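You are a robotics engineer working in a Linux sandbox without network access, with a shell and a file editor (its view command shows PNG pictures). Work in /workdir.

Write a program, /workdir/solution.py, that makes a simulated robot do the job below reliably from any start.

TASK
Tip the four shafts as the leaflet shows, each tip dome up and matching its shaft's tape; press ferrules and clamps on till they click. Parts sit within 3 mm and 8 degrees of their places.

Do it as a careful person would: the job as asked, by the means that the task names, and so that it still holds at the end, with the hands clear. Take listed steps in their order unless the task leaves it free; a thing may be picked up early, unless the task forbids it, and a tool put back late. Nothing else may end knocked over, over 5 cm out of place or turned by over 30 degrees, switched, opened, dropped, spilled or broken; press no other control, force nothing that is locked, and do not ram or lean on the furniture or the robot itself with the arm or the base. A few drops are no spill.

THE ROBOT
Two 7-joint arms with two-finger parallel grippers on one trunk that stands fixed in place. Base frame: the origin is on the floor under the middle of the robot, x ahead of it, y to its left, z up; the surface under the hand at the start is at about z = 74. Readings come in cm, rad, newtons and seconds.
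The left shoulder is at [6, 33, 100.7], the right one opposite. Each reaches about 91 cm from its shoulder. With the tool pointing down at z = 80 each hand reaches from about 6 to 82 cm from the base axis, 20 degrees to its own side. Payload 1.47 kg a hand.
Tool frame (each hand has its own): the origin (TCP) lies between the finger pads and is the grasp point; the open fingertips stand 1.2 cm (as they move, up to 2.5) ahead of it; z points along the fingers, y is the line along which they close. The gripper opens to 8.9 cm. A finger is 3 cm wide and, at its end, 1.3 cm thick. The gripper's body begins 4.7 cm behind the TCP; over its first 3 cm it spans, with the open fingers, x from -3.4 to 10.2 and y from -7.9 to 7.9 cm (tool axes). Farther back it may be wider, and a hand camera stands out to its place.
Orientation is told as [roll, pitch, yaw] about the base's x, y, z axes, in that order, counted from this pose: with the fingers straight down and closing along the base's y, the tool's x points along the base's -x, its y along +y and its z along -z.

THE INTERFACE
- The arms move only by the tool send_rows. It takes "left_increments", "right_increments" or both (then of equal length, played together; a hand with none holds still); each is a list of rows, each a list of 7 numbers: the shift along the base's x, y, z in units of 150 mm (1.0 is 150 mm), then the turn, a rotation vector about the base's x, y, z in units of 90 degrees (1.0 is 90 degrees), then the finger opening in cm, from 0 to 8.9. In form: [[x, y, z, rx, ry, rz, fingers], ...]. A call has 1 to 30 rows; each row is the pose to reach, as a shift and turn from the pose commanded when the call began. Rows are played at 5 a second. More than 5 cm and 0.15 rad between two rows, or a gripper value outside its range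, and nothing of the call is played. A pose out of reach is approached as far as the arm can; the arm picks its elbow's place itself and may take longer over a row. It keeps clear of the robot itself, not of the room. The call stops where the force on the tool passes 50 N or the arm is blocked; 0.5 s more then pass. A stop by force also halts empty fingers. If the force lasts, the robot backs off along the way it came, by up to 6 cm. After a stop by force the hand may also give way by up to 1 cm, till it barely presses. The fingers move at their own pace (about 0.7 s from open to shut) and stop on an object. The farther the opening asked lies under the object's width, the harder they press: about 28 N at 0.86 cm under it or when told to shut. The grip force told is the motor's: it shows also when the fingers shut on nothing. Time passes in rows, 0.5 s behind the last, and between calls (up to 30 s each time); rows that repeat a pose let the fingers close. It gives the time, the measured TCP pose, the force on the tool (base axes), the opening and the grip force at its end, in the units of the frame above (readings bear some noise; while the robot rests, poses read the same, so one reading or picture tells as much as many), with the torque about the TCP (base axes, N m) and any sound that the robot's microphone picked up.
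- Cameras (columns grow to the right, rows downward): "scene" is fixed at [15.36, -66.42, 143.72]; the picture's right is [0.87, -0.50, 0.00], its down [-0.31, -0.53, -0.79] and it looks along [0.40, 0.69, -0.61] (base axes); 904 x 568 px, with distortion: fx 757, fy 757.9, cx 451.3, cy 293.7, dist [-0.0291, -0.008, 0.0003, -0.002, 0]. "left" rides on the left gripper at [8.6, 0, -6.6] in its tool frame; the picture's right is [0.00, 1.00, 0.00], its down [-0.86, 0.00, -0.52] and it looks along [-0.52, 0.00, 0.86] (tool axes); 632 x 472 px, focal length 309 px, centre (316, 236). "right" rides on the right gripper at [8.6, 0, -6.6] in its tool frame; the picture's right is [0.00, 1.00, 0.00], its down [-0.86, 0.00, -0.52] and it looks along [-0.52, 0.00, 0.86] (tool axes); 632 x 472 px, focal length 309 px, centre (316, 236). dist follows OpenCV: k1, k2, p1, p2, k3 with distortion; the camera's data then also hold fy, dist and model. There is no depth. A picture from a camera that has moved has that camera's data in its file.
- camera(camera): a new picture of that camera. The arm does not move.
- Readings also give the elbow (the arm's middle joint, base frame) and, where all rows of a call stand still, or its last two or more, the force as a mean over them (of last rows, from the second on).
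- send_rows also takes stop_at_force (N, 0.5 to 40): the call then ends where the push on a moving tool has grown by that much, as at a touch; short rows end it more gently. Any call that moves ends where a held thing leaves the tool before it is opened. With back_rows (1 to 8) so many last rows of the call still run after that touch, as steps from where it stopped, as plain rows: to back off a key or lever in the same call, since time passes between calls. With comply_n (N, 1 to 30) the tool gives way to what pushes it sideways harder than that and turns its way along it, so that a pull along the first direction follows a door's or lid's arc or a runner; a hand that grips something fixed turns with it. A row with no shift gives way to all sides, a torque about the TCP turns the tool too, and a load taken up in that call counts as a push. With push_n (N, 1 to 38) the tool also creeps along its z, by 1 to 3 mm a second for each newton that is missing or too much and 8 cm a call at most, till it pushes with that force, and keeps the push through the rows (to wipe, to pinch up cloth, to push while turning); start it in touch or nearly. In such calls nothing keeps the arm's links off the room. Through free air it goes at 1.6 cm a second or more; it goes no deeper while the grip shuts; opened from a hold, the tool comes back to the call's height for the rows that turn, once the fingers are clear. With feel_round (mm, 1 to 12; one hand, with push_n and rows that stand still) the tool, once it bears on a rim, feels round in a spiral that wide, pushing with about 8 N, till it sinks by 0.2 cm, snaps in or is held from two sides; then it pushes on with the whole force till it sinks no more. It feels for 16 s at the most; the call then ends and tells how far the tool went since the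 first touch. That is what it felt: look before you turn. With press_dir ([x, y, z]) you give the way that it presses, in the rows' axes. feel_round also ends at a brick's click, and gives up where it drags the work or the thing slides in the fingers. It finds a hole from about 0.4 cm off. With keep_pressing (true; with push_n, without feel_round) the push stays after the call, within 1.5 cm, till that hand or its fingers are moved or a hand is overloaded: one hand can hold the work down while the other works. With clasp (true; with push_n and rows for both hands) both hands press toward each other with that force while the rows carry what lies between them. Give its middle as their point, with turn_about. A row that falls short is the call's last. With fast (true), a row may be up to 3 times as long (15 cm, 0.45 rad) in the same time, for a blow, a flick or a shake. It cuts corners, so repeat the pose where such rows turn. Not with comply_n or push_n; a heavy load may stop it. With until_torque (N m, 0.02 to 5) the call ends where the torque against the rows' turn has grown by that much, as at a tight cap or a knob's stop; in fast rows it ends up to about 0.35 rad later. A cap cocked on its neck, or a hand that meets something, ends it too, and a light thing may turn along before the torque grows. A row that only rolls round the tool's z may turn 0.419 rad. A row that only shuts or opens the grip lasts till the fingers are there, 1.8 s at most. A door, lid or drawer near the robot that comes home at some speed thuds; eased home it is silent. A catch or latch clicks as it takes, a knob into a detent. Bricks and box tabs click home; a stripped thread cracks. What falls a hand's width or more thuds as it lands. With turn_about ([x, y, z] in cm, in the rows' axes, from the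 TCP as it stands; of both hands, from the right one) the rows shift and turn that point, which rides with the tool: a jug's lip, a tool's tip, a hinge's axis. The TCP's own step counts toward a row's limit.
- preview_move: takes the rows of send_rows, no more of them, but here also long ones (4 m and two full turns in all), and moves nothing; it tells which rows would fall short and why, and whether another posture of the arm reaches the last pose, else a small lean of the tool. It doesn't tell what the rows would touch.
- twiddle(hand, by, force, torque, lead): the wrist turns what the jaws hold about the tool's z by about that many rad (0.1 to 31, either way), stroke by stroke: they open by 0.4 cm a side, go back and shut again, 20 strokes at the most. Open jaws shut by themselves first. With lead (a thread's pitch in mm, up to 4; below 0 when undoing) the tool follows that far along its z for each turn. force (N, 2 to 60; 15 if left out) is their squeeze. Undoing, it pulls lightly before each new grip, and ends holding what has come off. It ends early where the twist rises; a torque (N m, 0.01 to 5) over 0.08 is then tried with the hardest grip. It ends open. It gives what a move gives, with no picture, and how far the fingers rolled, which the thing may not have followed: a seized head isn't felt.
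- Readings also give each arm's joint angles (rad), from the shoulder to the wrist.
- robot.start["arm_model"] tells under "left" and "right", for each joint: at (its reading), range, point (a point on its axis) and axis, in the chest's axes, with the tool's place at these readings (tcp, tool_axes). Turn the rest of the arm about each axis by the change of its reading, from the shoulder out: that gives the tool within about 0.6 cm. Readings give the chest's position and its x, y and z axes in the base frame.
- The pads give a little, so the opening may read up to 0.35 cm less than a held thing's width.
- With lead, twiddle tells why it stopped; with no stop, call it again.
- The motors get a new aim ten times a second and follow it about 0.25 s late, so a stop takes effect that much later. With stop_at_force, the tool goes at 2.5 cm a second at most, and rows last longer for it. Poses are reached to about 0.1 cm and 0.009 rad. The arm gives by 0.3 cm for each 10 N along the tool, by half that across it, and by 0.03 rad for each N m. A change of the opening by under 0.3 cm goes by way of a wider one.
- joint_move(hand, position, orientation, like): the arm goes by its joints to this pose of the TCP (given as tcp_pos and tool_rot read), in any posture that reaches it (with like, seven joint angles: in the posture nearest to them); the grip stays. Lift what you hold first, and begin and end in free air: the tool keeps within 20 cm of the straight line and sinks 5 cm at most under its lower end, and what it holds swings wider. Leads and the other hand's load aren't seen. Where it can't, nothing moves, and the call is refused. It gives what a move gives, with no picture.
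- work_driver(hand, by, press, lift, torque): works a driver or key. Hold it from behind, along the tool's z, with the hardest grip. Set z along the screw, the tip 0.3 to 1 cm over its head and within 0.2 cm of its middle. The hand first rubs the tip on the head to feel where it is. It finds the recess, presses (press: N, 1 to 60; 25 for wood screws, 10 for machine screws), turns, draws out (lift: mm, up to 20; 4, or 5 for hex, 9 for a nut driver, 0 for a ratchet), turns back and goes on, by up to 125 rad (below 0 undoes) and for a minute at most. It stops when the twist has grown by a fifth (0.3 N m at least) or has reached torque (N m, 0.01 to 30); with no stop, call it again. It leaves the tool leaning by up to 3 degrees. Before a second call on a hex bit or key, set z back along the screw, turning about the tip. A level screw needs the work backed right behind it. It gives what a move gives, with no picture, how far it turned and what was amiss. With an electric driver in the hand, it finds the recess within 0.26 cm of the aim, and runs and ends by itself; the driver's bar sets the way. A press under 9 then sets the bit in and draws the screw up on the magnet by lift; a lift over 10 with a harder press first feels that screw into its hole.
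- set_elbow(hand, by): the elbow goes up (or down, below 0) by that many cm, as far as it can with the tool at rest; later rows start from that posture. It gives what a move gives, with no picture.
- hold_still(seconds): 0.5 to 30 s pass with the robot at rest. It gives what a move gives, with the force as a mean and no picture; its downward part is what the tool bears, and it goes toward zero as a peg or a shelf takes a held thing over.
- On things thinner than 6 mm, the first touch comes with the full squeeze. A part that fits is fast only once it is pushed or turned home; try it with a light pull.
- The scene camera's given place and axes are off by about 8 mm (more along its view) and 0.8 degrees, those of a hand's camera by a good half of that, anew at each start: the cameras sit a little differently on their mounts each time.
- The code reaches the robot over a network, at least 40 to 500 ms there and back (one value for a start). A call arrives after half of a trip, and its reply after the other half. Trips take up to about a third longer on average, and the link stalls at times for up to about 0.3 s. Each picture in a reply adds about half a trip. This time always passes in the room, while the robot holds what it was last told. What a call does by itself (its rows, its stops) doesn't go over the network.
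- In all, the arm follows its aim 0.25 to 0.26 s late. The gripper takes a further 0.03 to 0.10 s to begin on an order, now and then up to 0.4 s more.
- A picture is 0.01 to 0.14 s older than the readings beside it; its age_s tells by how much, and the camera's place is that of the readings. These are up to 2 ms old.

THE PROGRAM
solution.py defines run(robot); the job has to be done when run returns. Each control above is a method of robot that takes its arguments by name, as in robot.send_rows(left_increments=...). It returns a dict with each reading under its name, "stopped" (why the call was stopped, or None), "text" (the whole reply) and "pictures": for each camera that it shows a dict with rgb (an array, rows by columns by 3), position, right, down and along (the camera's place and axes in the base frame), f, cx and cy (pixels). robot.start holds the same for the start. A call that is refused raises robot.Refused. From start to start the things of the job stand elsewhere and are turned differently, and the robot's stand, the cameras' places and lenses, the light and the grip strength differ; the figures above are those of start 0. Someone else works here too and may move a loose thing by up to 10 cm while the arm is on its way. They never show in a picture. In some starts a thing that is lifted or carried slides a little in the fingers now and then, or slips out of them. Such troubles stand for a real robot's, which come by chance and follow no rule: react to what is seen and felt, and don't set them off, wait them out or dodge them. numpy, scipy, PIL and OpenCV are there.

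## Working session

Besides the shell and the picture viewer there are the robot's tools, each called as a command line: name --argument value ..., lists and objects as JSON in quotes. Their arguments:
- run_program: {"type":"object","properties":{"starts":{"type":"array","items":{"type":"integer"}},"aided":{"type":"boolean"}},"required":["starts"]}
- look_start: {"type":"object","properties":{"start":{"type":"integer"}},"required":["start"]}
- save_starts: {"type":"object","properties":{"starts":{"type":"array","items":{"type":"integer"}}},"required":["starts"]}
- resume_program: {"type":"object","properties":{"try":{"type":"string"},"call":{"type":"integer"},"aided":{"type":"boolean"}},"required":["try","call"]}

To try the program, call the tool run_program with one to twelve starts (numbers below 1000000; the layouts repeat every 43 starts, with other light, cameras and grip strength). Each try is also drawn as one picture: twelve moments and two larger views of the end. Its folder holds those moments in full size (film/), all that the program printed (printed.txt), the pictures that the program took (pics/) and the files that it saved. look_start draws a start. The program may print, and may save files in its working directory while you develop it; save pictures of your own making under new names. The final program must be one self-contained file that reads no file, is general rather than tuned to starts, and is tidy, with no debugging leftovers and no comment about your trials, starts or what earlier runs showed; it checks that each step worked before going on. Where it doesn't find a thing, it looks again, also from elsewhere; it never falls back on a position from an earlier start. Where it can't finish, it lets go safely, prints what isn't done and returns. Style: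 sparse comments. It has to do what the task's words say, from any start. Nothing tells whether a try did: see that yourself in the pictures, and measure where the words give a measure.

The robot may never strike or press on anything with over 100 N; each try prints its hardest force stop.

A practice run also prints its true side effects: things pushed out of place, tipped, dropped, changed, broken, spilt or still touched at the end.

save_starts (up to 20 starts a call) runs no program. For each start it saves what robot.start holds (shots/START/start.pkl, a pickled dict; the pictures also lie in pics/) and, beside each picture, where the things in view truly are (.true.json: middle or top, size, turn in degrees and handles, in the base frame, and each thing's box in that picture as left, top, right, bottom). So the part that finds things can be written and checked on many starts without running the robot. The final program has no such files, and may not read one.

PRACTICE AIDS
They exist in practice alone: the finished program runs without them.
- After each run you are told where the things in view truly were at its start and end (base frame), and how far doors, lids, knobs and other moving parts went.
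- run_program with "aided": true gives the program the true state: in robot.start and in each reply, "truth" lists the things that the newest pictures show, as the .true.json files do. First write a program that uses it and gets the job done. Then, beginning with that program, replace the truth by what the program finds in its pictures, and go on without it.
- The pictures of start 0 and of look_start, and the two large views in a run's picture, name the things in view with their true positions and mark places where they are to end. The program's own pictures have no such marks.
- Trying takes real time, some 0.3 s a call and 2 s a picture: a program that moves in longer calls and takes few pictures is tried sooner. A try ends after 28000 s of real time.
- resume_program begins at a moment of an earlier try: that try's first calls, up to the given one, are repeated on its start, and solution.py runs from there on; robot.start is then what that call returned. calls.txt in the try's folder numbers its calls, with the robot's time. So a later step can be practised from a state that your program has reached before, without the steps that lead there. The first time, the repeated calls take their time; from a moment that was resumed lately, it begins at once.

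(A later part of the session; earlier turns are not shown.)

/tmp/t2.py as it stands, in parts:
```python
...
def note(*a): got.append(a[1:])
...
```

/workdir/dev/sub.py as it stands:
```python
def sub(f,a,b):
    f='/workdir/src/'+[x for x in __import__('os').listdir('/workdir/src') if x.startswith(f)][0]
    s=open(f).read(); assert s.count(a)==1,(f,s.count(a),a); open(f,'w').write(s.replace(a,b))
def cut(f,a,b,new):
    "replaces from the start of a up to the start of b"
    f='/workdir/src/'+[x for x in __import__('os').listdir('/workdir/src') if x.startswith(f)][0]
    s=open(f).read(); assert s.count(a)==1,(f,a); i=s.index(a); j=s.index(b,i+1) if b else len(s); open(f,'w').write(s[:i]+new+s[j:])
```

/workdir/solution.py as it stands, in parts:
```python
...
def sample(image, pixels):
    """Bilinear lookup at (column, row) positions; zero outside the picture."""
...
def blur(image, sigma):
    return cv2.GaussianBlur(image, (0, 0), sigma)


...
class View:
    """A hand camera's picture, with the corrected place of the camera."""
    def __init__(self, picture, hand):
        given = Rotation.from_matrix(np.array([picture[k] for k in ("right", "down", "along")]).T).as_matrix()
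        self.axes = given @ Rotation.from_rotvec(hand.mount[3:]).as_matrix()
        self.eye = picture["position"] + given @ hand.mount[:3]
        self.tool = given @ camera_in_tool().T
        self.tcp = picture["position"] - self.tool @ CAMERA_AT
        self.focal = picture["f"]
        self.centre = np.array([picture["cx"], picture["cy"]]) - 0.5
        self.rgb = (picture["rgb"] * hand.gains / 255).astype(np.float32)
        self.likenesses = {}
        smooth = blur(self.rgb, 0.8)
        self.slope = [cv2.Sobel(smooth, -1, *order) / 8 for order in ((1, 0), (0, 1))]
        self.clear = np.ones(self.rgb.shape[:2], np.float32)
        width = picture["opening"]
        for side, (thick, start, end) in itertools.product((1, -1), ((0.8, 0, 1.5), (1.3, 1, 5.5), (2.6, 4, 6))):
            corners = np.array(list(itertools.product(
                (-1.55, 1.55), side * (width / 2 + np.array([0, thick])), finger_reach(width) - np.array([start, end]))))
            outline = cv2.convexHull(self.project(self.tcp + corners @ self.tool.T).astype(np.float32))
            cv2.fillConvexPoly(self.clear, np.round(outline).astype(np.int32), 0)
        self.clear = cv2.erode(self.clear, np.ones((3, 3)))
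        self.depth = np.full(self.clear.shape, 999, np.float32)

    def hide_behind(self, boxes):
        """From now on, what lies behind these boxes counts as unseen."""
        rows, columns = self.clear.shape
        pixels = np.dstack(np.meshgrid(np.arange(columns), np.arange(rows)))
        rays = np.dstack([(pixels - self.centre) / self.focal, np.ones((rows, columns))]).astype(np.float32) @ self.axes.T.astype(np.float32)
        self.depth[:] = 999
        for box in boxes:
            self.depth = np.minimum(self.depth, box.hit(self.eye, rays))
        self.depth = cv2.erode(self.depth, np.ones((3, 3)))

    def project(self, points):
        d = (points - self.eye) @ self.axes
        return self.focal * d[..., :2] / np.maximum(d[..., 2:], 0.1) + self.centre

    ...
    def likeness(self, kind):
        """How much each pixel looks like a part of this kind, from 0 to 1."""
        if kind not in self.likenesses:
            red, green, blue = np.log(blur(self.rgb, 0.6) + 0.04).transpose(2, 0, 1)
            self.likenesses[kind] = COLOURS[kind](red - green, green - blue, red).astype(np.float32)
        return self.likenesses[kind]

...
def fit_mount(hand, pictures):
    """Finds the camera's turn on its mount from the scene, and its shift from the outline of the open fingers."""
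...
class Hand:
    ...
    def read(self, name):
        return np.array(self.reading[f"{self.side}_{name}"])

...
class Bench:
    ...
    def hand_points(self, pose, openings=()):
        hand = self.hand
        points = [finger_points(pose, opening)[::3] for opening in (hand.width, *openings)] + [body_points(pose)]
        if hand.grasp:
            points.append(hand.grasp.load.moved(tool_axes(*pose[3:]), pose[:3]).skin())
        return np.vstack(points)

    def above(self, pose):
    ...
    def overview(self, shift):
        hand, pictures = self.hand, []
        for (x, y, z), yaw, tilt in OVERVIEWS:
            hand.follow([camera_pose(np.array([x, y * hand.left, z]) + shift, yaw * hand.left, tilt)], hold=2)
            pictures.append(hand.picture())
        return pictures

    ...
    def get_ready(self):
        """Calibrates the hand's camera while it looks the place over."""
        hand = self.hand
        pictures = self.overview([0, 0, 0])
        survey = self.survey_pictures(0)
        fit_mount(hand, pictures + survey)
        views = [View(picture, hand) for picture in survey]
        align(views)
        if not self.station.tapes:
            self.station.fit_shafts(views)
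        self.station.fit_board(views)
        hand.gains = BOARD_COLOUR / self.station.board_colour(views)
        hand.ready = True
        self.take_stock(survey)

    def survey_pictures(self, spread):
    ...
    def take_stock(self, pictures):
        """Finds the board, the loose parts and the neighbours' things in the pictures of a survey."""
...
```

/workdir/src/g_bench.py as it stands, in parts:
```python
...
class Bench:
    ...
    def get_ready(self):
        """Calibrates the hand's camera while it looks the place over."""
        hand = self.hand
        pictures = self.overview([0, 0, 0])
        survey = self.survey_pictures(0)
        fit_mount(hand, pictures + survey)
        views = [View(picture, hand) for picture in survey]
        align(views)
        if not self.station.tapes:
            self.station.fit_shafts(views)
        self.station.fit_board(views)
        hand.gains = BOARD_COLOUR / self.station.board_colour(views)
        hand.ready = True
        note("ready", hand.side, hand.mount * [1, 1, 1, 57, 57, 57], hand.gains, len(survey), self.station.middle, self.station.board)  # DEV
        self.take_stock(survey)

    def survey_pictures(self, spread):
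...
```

```bash
cd /workdir; cat src/c_shapes.py src/e_station.py; cat src/f_parts.py
```

```text
class Shape:
    """A round body. Rims are (radius, height, facing), walls (radius, from, to); a rim that faces
    neither way is only a line round the body."""

    def __init__(self, radius, half, rims=None, walls=None):
        self.radius, self.half = radius, half
        self.rims = rims or [(radius, half, 1), (radius, -half, -1)]
        self.walls = walls or [(radius, -half, half)]

    def contour(self, eye, centres, axes):
        """Points on the edges seen from eye, steps along them, and which side is outside (0: neither)."""
        height = ((eye - centres) * axes).sum(1, keepdims=True)
        level = eye - centres - height * axes
        toward = unit(level)[:, None]
        beside = np.cross(axes[:, None], toward)
        centres, axes, pieces = centres[:, None], axes[:, None], []
        share = np.linspace(-1, 1, 21)[1::2]

        def graze(radius):
            return np.arccos(np.minimum(1, radius / (np.linalg.norm(level, axis=1, keepdims=True) + 1e-9)))

        def spoke(angle):
            return np.cos(angle)[..., None] * toward + np.sin(angle)[..., None] * beside

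        for radius, at, facing in self.rims:
            near, open_to_eye = graze(radius), facing * (height - at) > 0
            arcs = [(near * share, near, -facing * ~open_to_eye)]
            if facing:
                arcs.append((np.pi + (np.pi - near) * share, (np.pi - near) * open_to_eye, facing * open_to_eye))
            for angle, span, outline in arcs:
                pieces.append((centres + at * axes + radius * spoke(angle), spoke(angle + np.pi / 2) * (0.2 * radius * span[..., None]),
                               -outline * np.ones_like(angle)))
        for (radius, low, high), side in itertools.product(self.walls, (1, -1)):
            at = low + (high - low) * (np.arange(5)[:, None] + 0.5) / 5
            points = centres + at * axes + radius * spoke(side * graze(radius))
            pieces.append((points, axes * np.full((5, 1), (high - low) / 5), np.full(points.shape[:2], -side)))
        return [np.concatenate(column, 1) for column in zip(*pieces)]


FERRULE = Shape(0.64, 0.935)
TIP = Shape(0.675, 0.34)
DOME = 0.18
CLAMP = Shape(1.03, 2.3, [(1.0, 2.2, 1), (1.03, 1.29, 0), (1.03, -1.47, 0), (1.03, -2.32, -1)], [(1.03, 1.29, 2.12), (1.03, -2.32, -1.47)])
SHAFT = Shape(0.64, 0, [(0.39, 7.1, 1), (0.64, 5.7, 0), (0.64, 4.2, 0), (0.64, 3.0, 0)], [(0.39, 6.2, 7.1), (0.64, 3.0, 5.7)])
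FERRULED_SHAFT = Shape(0.64, 0, [(0.64, 7.75, 1), (0.64, 5.7, 0), (0.64, 4.2, 0), (0.64, 3.0, 0)], [(0.64, 3.0, 7.7)])
TIPPED_SHAFT = Shape(0.64, 0, [(0.64, 5.7, 0), (0.64, 4.2, 0), (0.64, 3.0, 0)], [(0.64, 3.0, 7.2)])
SHAFT_FOOT = Shape(0.64, 0, [(0.64, 4.2, 0), (0.64, 3.0, 0)], [(0.64, 3.0, 4.8)])


def shape_of(kind):
    return {"ferrule": FERRULE, "clamp": CLAMP}.get(kind, TIP)


def agreement(views, contour_for, kind=None):
    sums = np.sum([view.match(contour_for(view), kind) for view in views], 0)
    return sums[0] / (sums[1] + 20)


def shape_score(views, shape, centres, axes=UP, kind=None):
    axes = unit(axes) + 0 * centres
    return agreement(views, lambda view: shape.contour(view.eye, centres, axes), kind)
TABLE = 74.0
SHAFT_OFFSETS = np.array([-10.5, -3.5, 3.5, 10.5])
OWN_WIDTH = 17.3
RACK_HALF = np.array([3.1, 15.0, 1.5])
BOARD_HALF = np.array([7.0, 10.8, 0.5])
RIDGE_AT, RIDGE_HALF = np.array([-5.0, 0.0, 1.35]), np.array([0.6, 10.0, 0.35])
# A shaft's stack counts its ferrule, tip and clamp; these are the heights of its top.
STACK_TOPS = (7.1, 7.75, 8.55, 9.6)
PEGS = [(np.array([u, v, 1.3]), radius) for u, radius in ((-0.2, 0.33), (4.8, 0.6)) for v in (-8.1, -2.7, 2.7, 8.1)]


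def spot_rack(views):
    """The middle and yaw of the rack: four dark tapes in a row on a strip of pale wood."""
    cell = 0.2
    xs, ys = np.arange(25, 85, cell), np.arange(-42, 42, cell)
    ground = np.stack(np.meshgrid(xs, ys, [TABLE + 3.4], indexing="ij"), -1)[:, :, 0]
    seen = np.array([view.sees(ground) for view in views])
    red = np.array([np.log(view.colour(ground)[..., 0] + 0.08) for view in views])
    red = blur(((red * seen).sum(0) / (seen.sum(0) + 1e-3)).astype(np.float32), 1)

    def at(u, v, yaw):
        dx, dy, _ = turn(yaw) @ [u, v, 0] / cell
        return cv2.warpAffine(red, np.float32([[1, 0, -dy], [0, 1, -dx]]), red.shape[::-1], borderMode=cv2.BORDER_REPLICATE)

    best = (0.25, None, None)
    for yaw in np.arange(-30, 31, 1.5):
        wood = np.sort([at(-0.8, v + side, yaw) for v in SHAFT_OFFSETS for side in (-3, -1.8, 1.8, 3)], 0)[2]
        score = wood - np.sort([at(-0.4, v, yaw) for v in SHAFT_OFFSETS], 0)[2:].mean(0)
        i, j = np.unravel_index(score.argmax(), score.shape)
        if score[i, j] > best[0]:
            best = (score[i, j], np.array([xs[i], ys[j], TABLE]), yaw)
    return best[1:]


def rim_of(half, count):
    """Points round the top of a box, and the steps between them."""
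    corners = np.array([[-1, -1, 1], [1, -1, 1], [1, 1, 1], [-1, 1, 1]]) * half
    steps = (np.roll(corners, -1, 0) - corners) / count
    return (corners + steps * (np.arange(count) + 0.5)[:, None, None]).reshape(-1, 3), np.tile(steps, (count, 1))


def placed(points, poses):
    """The points under each of the poses (x, y, z, yaw)."""
    return np.einsum("sij,pj->spi", Rotation.from_euler("z", poses[:, 3:], degrees=True).as_matrix(), points) + poses[:, None, :3]


class Station:
    """The rack with its shafts, the loose board before it and the leaflet behind it."""

    def __init__(self, middle, yaw):
        self.place(np.array([*middle, yaw]))
        self.board = np.array([*self.point(-13.1, 0), yaw])
        self.slid, self.leaflet, self.tapes, self.stacks = np.zeros(3), 8.0, [], [0, 0, 0, 0]

    def place(self, pose):
        self.middle, self.axes, self.table, self.yaw = pose[:3], turn(pose[3]), pose[2], pose[3]
        self.shafts = placed(np.outer(SHAFT_OFFSETS, [0, 1, 0]), pose[None])[0]

    def fit_shafts(self, views):
        def in_row(poses):
            feet = placed(np.outer(SHAFT_OFFSETS, [0, 1, 0]), poses)
            return shape_score(views, SHAFT, feet.reshape(-1, 3)).reshape(-1, 4).mean(1)

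        fits = [maximise(in_row, [*self.middle, self.yaw], [0.25, 0.25, 0.15, 0.7], 12) for _ in range(2)]
        pose, _ = max(fits, key=lambda fit: fit[1])
        if abs(pose[2] - TABLE) < 0.3:
            pose[2] = TABLE
        self.place(pose)
        self.board[2] = self.table

    def needs(self, shaft):
        """The parts that a shaft still lacks, in their order."""
        return ["ferrule", self.tapes[shaft], "clamp"][self.stacks[shaft]:]

    def wanted(self):
        return [kind for shaft in range(4) for kind in self.needs(shaft)]

    def top(self, shaft):
        return self.shafts[shaft] + STACK_TOPS[self.stacks[shaft]] * UP

    def is_on(self, shaft, point):
        return np.linalg.norm((point - self.shafts[shaft])[:2]) < 1.8 and point[2] > self.table + 5.8

    def is_abroad(self, points):
        return np.abs(self.local(points)[..., 1]) > OWN_WIDTH

    def point(self, u, v, height=0.0):
        return self.middle + self.axes @ [u, v, height]

    def local(self, points):
        return (points - self.middle) @ self.axes

    def on_board(self, point):
        return self.board[:3] + turn(self.board[3]) @ point

    def fit_board(self, views):
        rim, rim_steps = rim_of(BOARD_HALF, 16)
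        ridge, ridge_steps = rim_of(RIDGE_HALF, 8)
        rim = rim + [0, 0, BOARD_HALF[2]]
        points, steps = np.vstack([rim, ridge + RIDGE_AT]), np.vstack([rim_steps, ridge_steps])
        outward = unit(np.cross(rim_steps, UP))
        greens = [blur(view.rgb[..., 1], 2) for view in views]

        def contrast(poses):
            total = 0
            for (view, green), gap in itertools.product(zip(views, greens), (0.3, 1.0, 2.0)):
                inside, outside = (view.project(placed(rim + side * gap * outward, poses)) for side in (-1, 1))
                seen = sample(view.clear, inside) * sample(view.clear, outside)
                total = total + (seen * (sample(green, inside) - sample(green, outside))).mean(1)
            return total

        def edges(poses):
            contour = placed(points, poses), placed(steps, poses * [0, 0, 0, 1]), None
            return agreement(views, lambda view: contour)

        rough, _ = max((maximise(contrast, self.board, [reach, 2 * reach, 0, 4 * reach], 12) for reach in (0.5, 2)), key=lambda fit: fit[1])
        self.board, _ = maximise(edges, rough, [0.15, 0.15, 0, 0.6], 12)

    def fit_leaflet(self, views):
        """How far behind the shafts the white of the leaflet begins."""
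        back = np.arange(7, 12, 0.2)
        ground = np.array([[self.point(u, v) for v in range(-14, 15, 2)] for u in back])
        seen = sum(view.sees(ground) for view in views) + 1e-3
        white = sum(view.sees(ground) * sample(view.likeness("ferrule"), view.project(ground)) for view in views) / seen
        self.leaflet = back[np.argmax(np.append((white > 0.5).sum(1)[:-1] >= 3, True))] - 0.4

    def read_tapes(self, views):
        fits = np.zeros((4, 4))
        for (k, foot), view in itertools.product(enumerate(self.shafts), views):
            level = (view.eye - foot) * [1, 1, 0]
            tape = foot + 0.64 * unit(level) + np.outer([3.4, 3.6, 3.8], UP)
            if np.linalg.norm(level) > 0.4 * (view.eye - foot)[2]:
                fits[k] += [(view.sees(tape) * sample(view.likeness(colour), view.project(tape))).sum() for colour in TIP_COLOURS]
        order = max(itertools.permutations(range(4)), key=lambda order: fits[range(4), order].sum())
        self.tapes = [TIP_COLOURS[k] for k in order]

    def board_colour(self, views):
        spots = np.array([self.on_board([u, v, 1]) for u in np.arange(-3.5, 6, 0.5) for v in np.arange(-9.5, 10, 0.5)])
        return np.median(np.vstack([view.colour(spots)[view.sees(spots) > 0.99] for view in views]), 0)

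    def board_solids(self):
        axes = turn(self.board[3])
        return ([Solid(self.on_board([0, 0, BOARD_HALF[2]]), BOARD_HALF, axes), Solid(self.on_board(RIDGE_AT), RIDGE_HALF, axes)]
                + [Solid(self.on_board(at), [radius, radius, 0.3], rounded=True) for at, radius in PEGS])

    def shaft_solids(self):
        return [Solid(foot, [1.1 if stack == 3 else 0.7] * 2 + [STACK_TOPS[stack]], rounded=True) for foot, stack in zip(self.shafts, self.stacks)]

    def solids(self):
        return self.fixed_solids() + self.board_solids() + self.shaft_solids()

    def blinds(self):
        return [Solid(self.point(0, 0, RACK_HALF[2]), RACK_HALF, self.axes)] + self.board_solids()[:2]

    def yards(self, left, right):
        """The neighbours' places on either side, up to these heights."""
        return [Solid(self.point(0, side * (OWN_WIDTH + 30)), [28, 30, height], self.axes) for side, height in ((1, left), (-1, right))]

    def fixed_solids(self):
        leaning = self.axes @ Rotation.from_euler("y", 30, degrees=True).as_matrix()
        return ([Solid(self.point(0, 0, -5), [60, 80, 5], self.axes), Solid(self.point(0, 0, RACK_HALF[2]), RACK_HALF, self.axes),
                 Solid(self.point(self.leaflet, 0) + leaning @ [5, 0, 15.5], [5, 70, 15.5], leaning)]
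                + [Solid(self.point(-3.3, v, 1.5), [0.3, 0.6, 0.6], self.axes) for v in (-13.6, 13.6)])
RING = np.array([turn(angle)[:2, 0] for angle in range(0, 360, 30)])
DISC = np.array([spot for spot in itertools.product(np.linspace(-1, 1, 21), repeat=2) if np.hypot(*spot) <= 1])


class Part:
    """A loose part. Its axis points to the end that belongs on top, where that is known."""

    def __init__(self, kind, centre, axis, score, known_way=False):
        self.kind, self.centre, self.axis, self.score, self.known_way = kind, centre, axis, score, known_way
        self.shape = shape_of(kind)

    @property
    def lean(self):
        return np.degrees(np.arccos(np.clip(self.axis[2], -1, 1)))

    @property
    def bottom(self):
        return self.centre[2] - drop(self.shape, self.axis)

    def solid(self):
        side = unit(np.cross(self.axis, [0.6, 0.8, 0.1]))
        half = [self.shape.radius, self.shape.radius, self.shape.half + (DOME if self.shape is TIP else 0)]
        return Solid(self.centre, half, np.column_stack([side, np.cross(self.axis, side), self.axis]), rounded=True)

    def disc(self, spots, end):
        """Points on an end face, from spots on the unit disc."""
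        return self.centre + np.column_stack([self.shape.radius * spots, np.full(len(spots), end * self.shape.half)]) @ self.solid().axes.T

    def skin(self):
        return np.vstack([self.disc(RING, end) for end in (-1, 0, 1)])

    def moved(self, rotation, shift):
        return Part(self.kind, rotation @ self.centre + shift, rotation @ self.axis, self.score, self.known_way)


def among(part, others):
    """How many of the others are of the part's kind and at its place."""
    return sum(other.kind == part.kind and np.linalg.norm(other.centre - part.centre) < 1.2 for other in others)


def drop(shape, axes):
    """How far below its middle a body reaches."""
    return shape.half * np.abs(axes[..., 2]) + shape.radius * np.hypot(axes[..., 0], axes[..., 1])


def find_seeds(views, station, kind, count, near=None, reach=0.0):
    """The places where the views agree on a blob of the part's colour, strongest first."""
    cell, size = 0.2, shape_of(kind).radius
    us, vs, heights = np.arange(-26, station.leaflet + 2, cell), np.arange(-30, 30, cell), np.arange(0.5, 5.8, 0.4)
    if reach:
        us, vs = (middle + np.arange(-reach - 2, reach + 2, cell) for middle in station.local(near)[:2])
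        heights = np.arange(max(near[2] - station.table - 2, 0.5), near[2] - station.table + 2.2, 0.4)
    grid = station.middle + np.stack(np.meshgrid(heights, us, vs, indexing="ij"), -1)[..., [1, 2, 0]] @ station.axes.T
    total = seen = 0
    for view in views:
        both = sample(np.dstack([view.likeness(kind) * view.clear, view.clear]), view.project(grid))
        total, seen = total + both[..., 0], seen + both[..., 1]
    mean = (total / np.maximum(seen, 2.5)).astype(np.float32)
    strength = np.array([blur(level, 0.4 * size / cell) - blur(level, 1.6 * size / cell) for level in mean])
    for foot in station.shafts:
        strength[(np.linalg.norm((grid - foot)[..., :2], axis=-1) < 1.3) & (grid[..., 2] < foot[2] + 6.3)] = 0
    strength[:, us > station.leaflet - 0.4] = 0
    if reach:
        strength[:, np.linalg.norm((grid[0] - near)[..., :2], axis=-1) > reach] = 0
    seeds = []
    while len(seeds) < count and strength.max() > 0.1:
        seeds.append(grid.reshape(-1, 3)[strength.argmax()])
        strength[:, np.linalg.norm((grid[0] - seeds[-1])[..., :2], axis=-1) < 1.8 * size] = 0
    return seeds


def evidence(views, station, kind, poses, slips=None):
    """How much outline the views bear out for each pose, less a little for hovering in the air."""
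    shape, axes = shape_of(kind), unit(poses[:, 3:6])
    total = size = 0
    for k, view in enumerate(views):
        scale = view.focal / np.linalg.norm(view.eye - poses[:, :3].mean(0))
        borne, shown = view.match(shape.contour(view.eye, poses[:, :3], axes), kind, 0 if slips is None else scale * slips[:, k, None])
        total, size = total + borne - 0.3 * shown, size + scale * (7 * shape.radius + 4 * shape.half) * (1.4 if shape is CLAMP else 1)
    hover = np.abs((poses[:, 2] - drop(shape, axes))[:, None] - station.table - [0, 1, 1.65, 3]).min(1)
    return total / size - 0.06 * np.clip(hover - 0.1, 0, 0.4)


def judged(views, kind, pose):
    return Part(kind, pose[:3], unit(pose[3:6]), shape_score(views, shape_of(kind), pose[None, :3], pose[3:6], kind)[0])


def fit_part(views, station, kind, seed):
    """The pose of a part near the seed that best explains the views."""
    shape = shape_of(kind)
    views = [view for view in views if view.sees(seed) > 0.5]
    if len(views) < 2:
        return Part(kind, seed, UP, 0.0)
    blobs = [blur(view.likeness(kind), 0.4 * shape.radius * view.focal / np.linalg.norm(view.eye - seed)) for view in views]
    inset = max(shape.half - 0.5, 0.2)

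    def filled(poses):
        spine = poses[:, None, :3] + np.array([[-inset], [0], [inset]]) * unit(poses[:, None, 3:])
        return np.mean([sample(blob, view.project(spine)) for view, blob in zip(views, blobs)], (0, 2))

    def score(poses):
        return evidence(views, station, kind, poses) + 0.1 * np.minimum(filled(poses) - 0.5, 0)

    axes = rng.standard_normal((6000, 3))
    axes[:1000] *= [0, 0, 1]
    axes[1000:3000] *= [1, 1, 0]
    axes = unit(axes)
    poses = np.hstack([seed + inset * rng.uniform(-1.3, 1.3, (6000, 1)).clip(-1, 1) * axes + 0.25 * rng.standard_normal(axes.shape), axes])
    fill, fits = filled(poses), []
    spread = np.array([0.15, 0.15, 0.2] + [0.1 / shape.half ** 0.7] * 3)
    for family, free, tries in ((slice(0, 1000), [0, 0, 0], 1), (slice(1000, 3000), [1, 1, 0], 1), (slice(3000, None), [1, 1, 1], 2)):
        some = poses[family][np.argsort(-fill[family])[:250]]
        scores = score(some)
        for _ in range(tries):
            start = some[scores.argmax()]
            fits.append(maximise(score, start, spread * [1, 1, 1, *free], 9, 70))
            scores[np.abs(some[:, 3:] @ start[3:]) > 0.9] -= 0.1
    pose, _ = max(fits, key=lambda fit: fit[1])
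    return judged(views, kind, maximise(score, [*pose[:3], *unit(pose[3:])], [0.05] * 6, 8, 70)[0])


def refine_part(views, station, part):
    """Fits the pose anew from close views, each of which may be a little out of register."""
    def score(poses):
        slips = poses[:, 6:].reshape(len(poses), -1, 2)
        return evidence(views, station, part.kind, poses, slips) - 1.2 * (slips ** 2).mean((1, 2))

    def polish(pose, reach, rounds):
        return maximise(score, pose, reach * np.array([0.1] * 3 + [0.15 / part.shape.half ** 0.5] * 3 + [0.04] * 2 * len(views)), rounds, 140)

    starts = [part.axis] + ([-part.axis] if part.shape is CLAMP else [UP] + [turn(yaw)[0] for yaw in (0, 45, 90, 135)])
    if part.shape is TIP:
        starts += [unit(part.axis + 0.6 * turn(yaw)[0]) for yaw in (0, 90, 180, 270)]
    pose, _ = max((polish([*part.centre, *axis] + [0, 0] * len(views), 1, 9) for axis in starts), key=lambda fit: fit[1])
    pose, _ = polish(pose, 0.4, 10)
    for view, slip in zip(views, pose[6:].reshape(-1, 2)):
        view.centre = view.centre + slip * view.focal / np.linalg.norm(view.eye - pose[:3])
    return judged(views, part.kind, pose)


def end_faces(views, part, end):
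    """The log brightness over one end of the part, in each view that shows it."""
    face = part.disc(0.76 * DISC, end)
    return [np.log(view.colour(face).max(1) + 0.02) for view in views
            if end * unit(view.eye - part.centre) @ part.axis > 0.35 and view.sees(face).mean() > 0.95]


def roughness(faces):
    """How uneven an end looks beyond a smooth shading: about 0.01 if it is closed, and 0.1 if it is open."""
    terms = np.column_stack([DISC, np.ones(len(DISC))])
    return np.median([np.median(np.abs(face - terms @ np.linalg.lstsq(terms, face, rcond=None)[0])) for face in faces])


def dome_shading(faces):
    """How much a tip's face darkens toward its rim: about 0.035 on a dome, and next to nothing on the flat."""
    terms = np.column_stack([(DISC ** 2).sum(1), DISC, np.ones(len(DISC))])
    return -np.median([np.linalg.lstsq(terms, face, rcond=None)[0][0] for face in faces])


def dome_profile(view, tip):
    """About 1 if a side view shows the dome toward the tip's axis, and -1 if at its other end."""
    cell, axis = 0.02, tip.axis
    x, z = np.meshgrid(*[np.arange(-1, 1.01, cell)] * 2)
    plane = tip.centre + x[..., None] * unit(np.cross(axis, tip.centre - view.eye)) + z[..., None] * axis
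    patch = blur(np.log(view.colour(plane) + 0.1), 1)
    slopes = [np.linalg.norm(np.gradient(patch, axis=k), axis=-1) for k in (0, 1)]
    level, upright = ((slope / (cv2.dilate(slope, np.ones(window)) + 0.02)) ** 2 for slope, window in zip(slopes, ((9, 1), (1, 9))))
    across, lit = np.linspace(-0.92, 0.92, 25), abs(axis[2])
    low_sag, high_sag = (TIP.radius * np.sqrt(1 - across ** 2) * (unit(view.eye - tip.centre - end * TIP.half * axis) @ axis) for end in (-1, 1))
    walls = np.array(list(itertools.product((TIP.radius, -TIP.radius), np.linspace(-0.28, 0.28, 6))))

    def fit(way):
        dome = way * DOME * (1 - across ** 2)
        top, rim, foot = TIP.half + np.maximum(abs(high_sag), dome), TIP.half - high_sag, -TIP.half - np.maximum(abs(low_sag), -dome)
        # On a standing tip the lit top parts from the wall at the rim, and a dome shows no edge above that.
        lines = np.column_stack([np.tile(TIP.radius * across, 4), np.concatenate([top, foot, rim, (top + rim) / 2])])
        weights = np.append(np.repeat([1, 1, lit], 25), -1.2 * lit * (way > 0) * (abs(across) < 0.5)) / 75

        def score(changes):
            shift, swell, lean = changes[:, None, :2], changes[:, None, 2:3], changes[:, None, 3:]
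            on_lines, on_walls = (sample(edges, (spots * (1 + swell) + lean * spots[:, ::-1] * [-1, 1] + shift + 1) / cell)
                                  for edges, spots in ((level, lines), (upright, walls)))
            return on_lines @ weights + 0.5 * on_walls.mean(1) - changes[:, 2:] ** 2 @ [20, 5]

        return max(maximise(score, [0, height, 0, 0], [0.08, 0.08, 0.015, 0.02], 10)[1] for height in (-0.12, 0, 0.12))

    return (fit(1) - fit(-1)) / 0.2


def dome_on_seat(view, centre):
    """Up to 2 if a side view shows a seated tip's dome up, and -2 if down, where it lies in shadow and lifts the lit top."""
    across = np.outer(np.linspace(-0.25, 0.25, 11), unit(np.cross(UP, view.eye - centre)))
    colours = view.colour(centre + across + np.arange(-1.1, 1.5, 0.01)[:, None, None] * UP).mean(1)
    grey, light = colours.mean(1), np.log(colours.max(1) + 0.01)
    joint = np.argmax(grey[:130] < (np.median(grey[:20]) + np.median(grey[90:130])) / 2)
    light = light[joint:] - np.median(light[joint + 25:joint + 55])
    shadow, wall = -light[12:19].mean(), 0.01 * (45 + np.argmax(light[45:] > 0.35))
    note("  seat", round(shadow, 2), round(wall, 2))  # DEV
    return np.interp(shadow, [0.06, 0.22], [1, -1]) + np.interp(wall, [0.745, 0.825], [1, -1])


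def find_top(views, part, before):
    """Turns the part's axis to the end that belongs on top: a tip's dome, or the closed end of the others."""
    votes = [0.8 * before.axis @ part.axis] if before.known_way and among(part, [before]) else []
    for end in (1, -1):
        faces = end_faces(views, part, end)
        if faces and part.shape is not TIP:
            votes.append(end * np.log(0.045 / (roughness(faces) + 1e-3)))
        elif faces and end * part.axis[2] > 0.5:
            votes.append(end * np.clip((dome_shading(faces) - 0.012) / 0.01, -1, 1))
    if part.shape is TIP:
        votes += [dome_profile(view, part) for view in views if abs(unit(view.eye - part.centre) @ part.axis) < 0.15]
    note("  top votes", part.kind, part.axis, np.array(votes))  # DEV
    part.known_way = abs(sum(votes)) > 0.5
    if (sum(votes) if votes else part.axis @ before.axis) < 0:
        part.axis = -part.axis


def has_its_colour(views, part):
    points = np.vstack([part.disc(0.7 * RING, end) for end in ((-0.75, 0.75) if part.shape is CLAMP else (0,))])
    share = max(np.average(sample(view.likeness(part.kind), view.project(points)), weights=view.sees(points) + 1e-6) for view in views)
    note("  colour", part.kind, round(share, 2))  # DEV
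    return share > (0.12 if part.shape is FERRULE else 0.45)
```

```bash
cd /workdir; ls runs/037_start123/pics; cat runs/037_start123/pics/049_right.json; echo; cat dev/load.py | head -60; cat dev/build.sh; cat src/d_space.py
```

```text
000_left.json
000_left.png
000_right.json
000_right.png
000_scene.json
000_scene.png
010_right.json
010_right.png
012_right.json
012_right.png
014_right.json
014_right.png
017_right.json
017_right.png
019_right.json
019_right.png
021_right.json
021_right.png
025_right.json
025_right.png
028_right.json
028_right.png
031_right.json
031_right.png
035_right.json
035_right.png
038_right.json
038_right.png
042_right.json
042_right.png
045_right.json
045_right.png
049_right.json
049_right.png
{"position": [35.98, 14.91, 99.08], "right": [1.0, 0.0047, 0.0024], "down": [0.0038, -0.9534, 0.3018], "along": [0.0037, -0.3018, -0.9534], "f": 309.0, "cx": 316.0, "cy": 236.0, "age_s": 0.029}
import glob,pickle,json,numpy as np,cv2,time,sys
np.set_printoptions(suppress=True,precision=2,linewidth=200)
for f in sorted(glob.glob('/workdir/src/*.py')): exec(compile(open(f).read(),f,'exec'))
class FH:
    def __init__(s,side='right',w=8.9,mount=None,gains=None):
        s.side=side; s.mount=np.zeros(6) if mount is None else mount; s.gains=np.ones(3) if gains is None else gains; s.reading={side+'_width':w}
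def save(im,f='/tmp/a.png'):
    if im.dtype!=np.uint8: im=(np.clip(im,0,1)*255).astype(np.uint8)
    cv2.imwrite(f,im[...,::-1] if im.ndim==3 else im)
def grid(ims,cols):
    ims=list(ims)
    while len(ims)%cols: ims.append(0*ims[0])
    return np.vstack([np.hstack(ims[i:i+cols]) for i in range(0,len(ims),cols)])
def dataset(d):
    D=pickle.load(open(d+'/data.pkl','rb'))
    for e in D['data']: e['pic']['rgb']=cv2.imdecode(e['pic']['rgb'],1); e['pic']['opening']=8.9
    return D
SETS={int(d.split('start')[1]):d for d in sorted(glob.glob('/workdir/runs/009_*')+glob.glob('/workdir/runs/010_*'))}
def true_rack(D):
    O=D['rack'][1]; return np.array([round((O[0]-4.3)/5)*5+4.3,round(O[1]/5)*5,74])
def things(e): return e['truth']['things'] if isinstance(e['truth'],dict) else e['truth']
def prepared(s):
    D=dataset(SETS[s]); O=true_rack(D); h=FH()
    try: h.mount=pickle.load(open(f'/tmp/mm{s}.pkl','rb'))
    except OSError: fit_mount(h,[e['pic'] for e in D['data'][:9]]); pickle.dump(h.mount,open(f'/tmp/mm{s}.pkl','wb'))
    bp=np.array([[u,v,1] for u in np.arange(-16.5,-7,.5) for v in np.arange(-10,10,.5)])+O
    vs=[View(e['pic'],h) for e in D['data'] if e['name']=='survey']
    h.gains=np.array([.73,.66,.52])/np.median(np.vstack([v.colour(bp)[v.sees(bp)>.99] for v in vs]),0)
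    for e in D['data']: e['v']=View(e['pic'],h)
    D['O']=O; D['survey']=[e['v'] for e in D['data'] if e['name']=='survey']; D['over']=[e['v'] for e in D['data'] if e['name']=='over']
    D['cloud']=align(D['survey'])[0]
    T={}
    for e in D['data'][:9]:
        for t in things(e):
            if t['name'].endswith(('cue tip','ferrule','tip clamp')): T[(t['name'],tuple(t['centre']))]=t
    D['parts']=list(T.values())
    for t in D['parts']: t['kind']=t['name'].split()[0] if 'cue' in t['name'] else t['name'].split()[-1]; t['close']=[e['v'] for e in D['data'] if e['name']==('close',t['name'],tuple(t['centre']))]
    return D
def draw(v,shape,c,a=UP,size=200,R=None,label='',extra=()):
    P,T,o=shape.contour(v.eye,np.array([c],float),unit(np.array([a],float))); P,T,o=P[0],T[0],o[0]; ok=np.linalg.norm(T,axis=1)>1e-6
    u=v.project(P[ok]); t=unit(v.project(P[ok]+.01*T[ok])-u); n=t[:,::-1]*[1,-1]*o[ok][:,None]
    m=(u.min(0)+u.max(0))/2; r=R or (u.max(0)-u.min(0)).max()/2*1.35+3; k=size/2/r
    im=cv2.warpAffine((np.clip(v.rgb,0,1)**.8*255).astype(np.uint8),np.array([[k,0,size/2-k*m[0]],[0,k,size/2-k*m[1]]]),(size,size),flags=cv2.INTER_CUBIC)
    for q,d in zip((u-m)*k+size/2,n):
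        cv2.line(im,tuple(np.round(q).astype(int)),tuple(np.round(q+4*d).astype(int)),(0,255,255))
    cv2.putText(im,label,(2,12),0,.42,(255,255,0)); return im
def note(*a): pass
def run_pics(d):
    K=[]; f=open(d+'/kept.pkl','rb')
    while True:
        try: K.append(pickle.load(f))
        except EOFError: break
    files=[x for x in sorted(glob.glob(d+'/pics/*.png'),key=lambda x:int(x.split('/')[-1].split('_')[0])) if not x.split('/')[-1].startswith('000_')]
    assert len(files)>=len(K),(len(files),len(K))
    for k,x in zip(K,files): k['file']=x
    return K
def view_of(k):
    return View(dict(k['pic'],rgb=cv2.imread(k['file'])[...,::-1],opening=k['opening']),FH(mount=k['mount'],gains=k['gains']))
def crop(v,point,r=70,size=300,label='',contours=(),dy=0):
    m=v.project(np.array(point))+[0,dy]; k=size/2/r
#!/bin/bash
# build.sh [dev files]: joins src/*.py (and the dev files) into solution.py; without any, the DEV lines are dropped
cd /workdir; python3 - "$@" <<'P'
import glob,sys
s='\n\n\n'.join(open(f).read().strip('\n') for f in sorted(glob.glob('src/*.py'))+sys.argv[1:])+'\n'
if len(sys.argv)==1: s=''.join(l for l in s.splitlines(True) if '# DEV' not in l)
compile(s,'solution.py','exec'); open('solution.py','w').write(s); print(s.count('\n'),'lines')
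P
python3 -m pyflakes solution.py 2>/dev/null
class Solid:
    """A box, or a cylinder along its own z."""

    def __init__(self, centre, half, axes=np.eye(3), rounded=False):
        self.centre, self.half, self.axes, self.rounded = np.array(centre, float), np.array(half, float), axes, rounded
        self.span = np.abs(axes) @ self.half

    def distance(self, points):
        d = np.abs((points - self.centre) @ self.axes)
        d = np.stack([np.hypot(d[:, 0], d[:, 1]), d[:, 2]], 1) - self.half[1:] if self.rounded else d - self.half
        return np.linalg.norm(np.maximum(d, 0), axis=1) + np.minimum(d.max(1), 0)

    def hit(self, eye, rays):
        """How far along each ray from the eye the solid's box begins; 999 where it is missed."""
        start, rays = ((eye - self.centre) @ self.axes).astype(np.float32), rays @ self.axes.astype(np.float32) + 1e-9
        near, far = 0, 999
        for k in range(3):
            ends = [(side * float(self.half[k]) - start[k]) / rays[..., k] for side in (-1, 1)]
            near, far = np.maximum(near, np.minimum(*ends)), np.minimum(far, np.maximum(*ends))
        return np.where(near < far, near, 999).astype(np.float32)


def clearance(points, solids, cap=1.0):
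    """The least distance from the points to any solid, up to cap."""
    least, low, high = cap, points.min(0), points.max(0)
    for solid in solids:
        reach = solid.span + max(least, 0)
        if (solid.centre - reach < high).all() and (solid.centre + reach > low).all():
            near = points[points[:, 2] < solid.centre[2] + reach[2]]
            near = near[(np.abs(near - solid.centre) < reach).all(1)]
            if len(near):
                least = min(least, solid.distance(near).min())
    return least


def box_skin(x, y, z, spacing):
    lines = [np.linspace(low, high, int(np.ceil((high - low) / spacing)) + 1) for low, high in (x, y, z)]
    skin = np.ones([len(line) for line in lines], bool)
    skin[1:-1, 1:-1, 1:-1] = False
    return np.stack(np.meshgrid(*lines, indexing="ij"), -1)[skin]


FINGER_SKIN = np.vstack([box_skin((-1.5, 1.5), (0, 1.3), (-4, 0), 0.4), box_skin((-1.5, 1.5), (0, 2.8), (-6.5, -4), 0.8)])
BODY_SKIN = np.vstack([
    box_skin((-1.5, 1.5), (-7.9, 7.9), (-8, -4.4), 1.0), box_skin((-3.5, 3.5), (-5.3, 5.3), (-8, -4.7), 1.0),
    box_skin((-5.6, 4.5), (-5.3, 5.3), (-19, -7.7), 1.5), box_skin((6.8, 10.4), (-2, 2), (-9.5, -4.7), 1.0),
    box_skin((4.5, 9), (-1, 1), (-15, -9), 1.5), box_skin((-8, 8), (-8, 8), (-31, -19), 3.0)])
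REACH = 69.0


def finger_points(pose, opening):
    finger = FINGER_SKIN + [0, opening / 2, finger_reach(opening)]
    return pose[:3] + np.vstack([finger, finger * [1, -1, 1]]) @ tool_axes(*pose[3:]).T


def body_points(pose):
    return pose[:3] + BODY_SKIN @ tool_axes(*pose[3:]).T


def wrist_from_shoulder(hand, pose):
    return pose[:3] - 24.7 * tool_axes(*pose[3:])[:, 2] - [6, 33 * hand.left, 100.7]


def strain(hand, pose):
    return np.linalg.norm(wrist_from_shoulder(hand, pose))


def cramp(hand, pose):
    """From 0 to 1: how tightly the arm must fold, with its wrist near the shoulder or the chest."""
    ahead, aside, _ = wrist_from_shoulder(hand, pose)
    return max(ramp(np.hypot(ahead, aside), 32, 22), ramp(ahead, 14, 2))
```

```bash
cd /workdir; for d in runs/029_* runs/030_* runs/037_start129 runs/037_start145; do echo $d $(stat -c %y $d/solution.py | cut -c12-19) $(stat -c %y $d/printed.txt | cut -c12-19) $(tail -1 $d/calls.txt); done; grep -n "slope\b\|\.slope" src/*.py | head -20; grep -n "functools" src/*.py
```

```text
runs/029_start30 23:26:37 23:57:58 626 992.5 s send_rows
runs/029_start31 23:26:38 00:07:26 909 1444.4 s send_rows
runs/029_start32 23:27:13 00:18:08 971 1883.5 s send_rows
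runs/029_start33 23:26:34 00:11:01 901 1571.4 s send_rows
runs/029_start34 23:26:37 00:06:41 795 1329.3 s send_rows
runs/030_start35 00:23:49 00:51:51 637 1044.0 s send_rows
runs/030_start36 00:23:50 00:52:29 639 1065.8 s send_rows
runs/030_start37 00:23:20 01:31:57 1547 2777.4 s send_rows
runs/030_start38 00:23:50 00:59:39 745 1432.1 s send_rows
runs/030_start39 00:23:20 01:00:06 884 1422.9 s send_rows
runs/030_start40 00:23:46 00:57:27 763 1268.4 s send_rows
runs/030_start41 00:23:20 01:03:54 959 1508.5 s send_rows
runs/030_start42 00:23:18 01:02:53 881 1487.0 s send_rows
runs/037_start129 02:38:22 03:33:45 798 1889.3 s send_rows
runs/037_start145 02:38:19 03:23:53 631 1463.5 s send_rows
src/b_hand.py:31:        self.slope = [cv2.Sobel(smooth, -1, *order) / 8 for order in ((1, 0), (0, 1))]
src/b_hand.py:86:        slope = sample(self.slope[0], pixels) * across[..., :1] + sample(self.slope[1], pixels) * across[..., 1:]
src/b_hand.py:87:        slope = np.sqrt((slope ** 2).sum(-1))
src/b_hand.py:88:        value = np.sqrt(slope / (slope + 0.25))
src/f_parts.py:167:    level, upright = ((slope / (cv2.dilate(slope, np.ones(window)) + 0.02)) ** 2 for slope, window in zip(slopes, ((9, 1), (1, 9))))
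src/a_core.py:3:import functools
src/h_grasp.py:19:    @functools.cached_property
```

```bash
cd /workdir; cat dev/verify.py; python3 dev/verify.py /tmp/a.png runs/037_start129:54.3:0 runs/037_start145:49.3:-5; python3 dev/tapes.py /tmp/c.png runs/037_start129:54.3:0 runs/037_start145:49.3:-5
```

```text
"""verify.py out.png run_dir:x:y ...  -> per start: the last level view and the last window view of each shaft"""
import sys,glob,json,numpy as np,cv2
rows=[]
for arg in sys.argv[2:]:
    d,x,y=arg.split(':'); x,y=float(x),float(y)
    files=sorted([f for f in glob.glob(d+'/pics/*.json') if 'scene' not in f and 'true' not in f],key=lambda f:int(f.split('/')[-1].split('_')[0]))
    cams=[(f,json.load(open(f))) for f in files]
    cells=[[],[]]
    for off in (-10.5,-3.5,3.5,10.5):
        seat=np.array([x,y+off,82.1])
        for k,(lo,hi) in enumerate(((3,13),(18,41))):
            got=None
            for f,c in cams:
                e=np.array(c['position'])-seat; dist=np.linalg.norm(e); el=np.degrees(np.arcsin(e[2]/dist))
                A=np.array([c['right'],c['down'],c['along']]); p=A@-e
                if lo<el<hi and (9<dist<15.3 if k==0 else 14<dist<16.2) and p[2]>0 and abs(p[0]/p[2])<0.08 and abs(p[1]/p[2])<0.75 and (k==0 or -0.25<-c['along'][2]*0+0): got=(f,c,p,dist)
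            im=np.zeros((190,190,3),np.uint8)
            if got:
                f,c,p,dist=got; src=cv2.imread(f[:-5]+'.png'); m=c['f']*p[:2]/p[2]+[c['cx'],c['cy']]
                r=c['f']*(1.5 if k==0 else 2.0)/p[2]; s=95/r
                im=cv2.warpAffine((255*(src/255.)**.7).astype(np.uint8),np.array([[-s,0,95+s*m[0]],[0,-s,95+s*m[1]]]),(190,190),flags=cv2.INTER_CUBIC)
                cv2.putText(im,d.split('start')[1]+' '+f.split('/')[-1][:-5],(2,12),0,.42,(0,255,255))
            cells[k].append(im)
    rows.append(np.hstack(cells[0]+cells[1]))
cv2.imwrite(sys.argv[1],np.vstack(rows))
```

View /tmp/a.png

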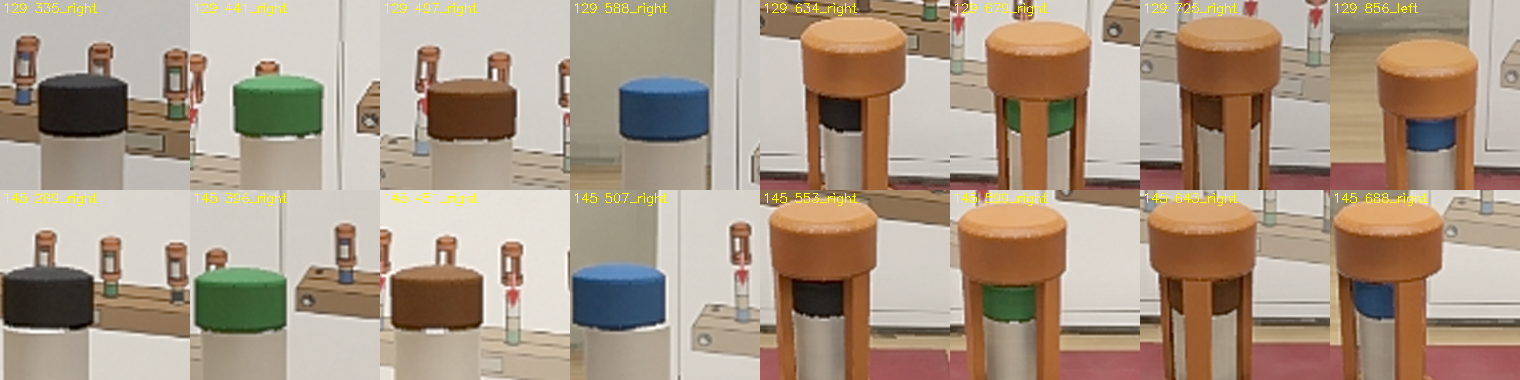

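View /tmp/c.png

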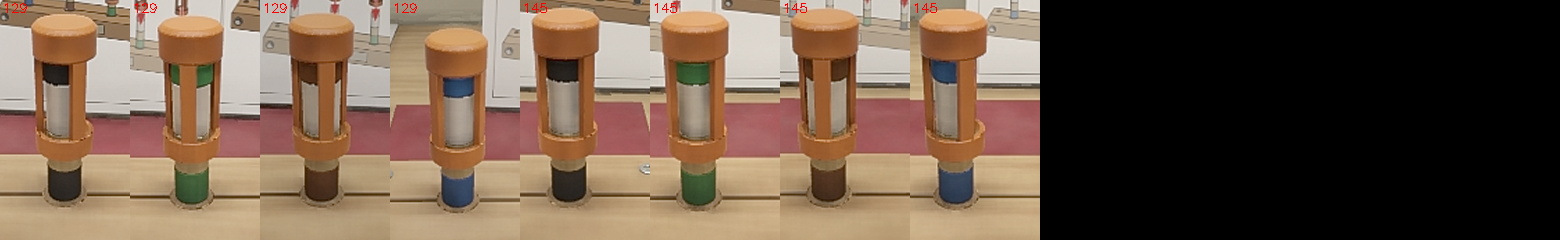

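```bash
cd /workdir; cat > /tmp/edit.py <<'E'
exec(open('dev/sub.py').read())
sub('b_','''        smooth = blur(self.rgb, 0.8)
        self.slope = [cv2.Sobel(smooth, -1, *order) / 8 for order in ((1, 0), (0, 1))]
''','')
sub('b_','''    def hide_behind(self, boxes):''','''    @functools.cached_property
    def slope(self):
        smooth = blur(self.rgb, 0.8)
        return [cv2.Sobel(smooth, -1, *order) / 8 for order in ((1, 0), (0, 1))]

    def hide_behind(self, boxes):''')
sub('g_','''        hand = self.hand
        pictures = self.overview([0, 0, 0])
        survey = self.survey_pictures(0)
        fit_mount(hand, pictures + survey)
        views = [View(picture, hand) for picture in survey]
''','''        pictures = self.overview([0, 0, 0])
        survey = self.survey_pictures(0)
        fit_mount(self.hand, pictures + survey)
        self.fit_station(survey)
        self.hand.ready = True
        self.take_stock(survey)

    def fit_station(self, survey):
        """Finds the shafts and the board, whose wood sets the camera's white balance."""
        hand = self.hand
        views = [View(picture, hand) for picture in survey]
''')
sub('g_','''        hand.ready = True
        note("ready"''','''        note("ready"''')
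sub('g_','''self.station.board)  # DEV
        self.take_stock(survey)
''','''self.station.board)  # DEV
''')
sub('f_','''        both = sample(np.dstack([view.likeness(kind) * view.clear, view.clear]), view.project(grid))
''','''        image = np.dstack([view.likeness(kind) * view.clear, view.clear])
        both = np.array([sample(image, view.project(level)) for level in grid])
''')
E
python3 /tmp/edit.py; dev/build.sh; diff /tmp/sol_v7.py solution.py; python3 dev/mem.py solution.py runs/037_start123
```

```text
1955 lines
128,129d127
<         smooth = blur(self.rgb, 0.8)
<         self.slope = [cv2.Sobel(smooth, -1, *order) / 8 for order in ((1, 0), (0, 1))]
139a138,142
>     @functools.cached_property
>     def slope(self):
>         smooth = blur(self.rgb, 0.8)
>         return [cv2.Sobel(smooth, -1, *order) / 8 for order in ((1, 0), (0, 1))]
> 
749c752,753
<         both = sample(np.dstack([view.likeness(kind) * view.clear, view.clear]), view.project(grid))
---
>         image = np.dstack([view.likeness(kind) * view.clear, view.clear])
>         both = np.array([sample(image, view.project(level)) for level in grid])
1051d1054
<         hand = self.hand
1054c1057,1064
<         fit_mount(hand, pictures + survey)
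---
>         fit_mount(self.hand, pictures + survey)
>         self.fit_station(survey)
>         self.hand.ready = True
>         self.take_stock(survey)
> 
>     def fit_station(self, survey):
>         """Finds the shafts and the board, whose wood sets the camera's white balance."""
>         hand = self.hand
1061,1062d1070
<         hand.ready = True
<         self.take_stock(survey)
start rss 93 anon 49 peak 93 cpu 0.9
  align rss 125 anon 75 peak 183 cpu 1.4
  align rss 140 anon 89 peak 198 cpu 2.5
  fit_mount rss 117 anon 66 peak 198 cpu 3.2
  spot_rack rss 132 anon 80 peak 198 cpu 5.1
rack rss 132 anon 80 peak 198 cpu 5.1
  align rss 188 anon 136 peak 233 cpu 7.1
  align rss 204 anon 152 peak 248 cpu 10.2
  fit_mount rss 204 anon 152 peak 248 cpu 11.0
  align rss 194 anon 143 peak 248 cpu 12.0
  align rss 194 anon 142 peak 248 cpu 19.3
  find_seeds rss 307 anon 255 peak 351 cpu 23.6
  find_seeds rss 322 anon 270 peak 366 cpu 30.3
  find_seeds rss 336 anon 284 peak 380 cpu 34.6
  find_seeds rss 336 anon 284 peak 380 cpu 47.0
  find_seeds rss 336 anon 284 peak 380 cpu 52.0
  find_seeds rss 355 anon 303 peak 399 cpu 56.6
ready rss 192 anon 140 peak 399 cpu 61.0
[54.37 -0.03 74.  ] ['black', 'green', 'brown', 'blue'] [-0.35  0.5  -0.02  0.27 -0.08 -0.26]
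black [43.69  7.99 75.28] 1 0.88
blue [33.39  3.53 74.3 ] 175 0.77
brown [49.62 -9.31 74.27] 178 0.59
clamp [ 40.32 -14.6   76.21] 0 0.6
clamp [ 31.26 -13.35  76.17] 179 0.6
clamp [44.38  0.99 77.2 ] 0 0.64
clamp [49.66  7.96 76.06] 180 0.62
ferrule [42.27 -4.59 75.87] 1 0.7
ferrule [42.84 12.71 74.94] 179 0.78
ferrule [34.1  15.16 74.92] 180 0.77
ferrule [47.71 15.33 74.94] 180 0.76
green [49.57 -0.49 74.62] 90 0.71
```

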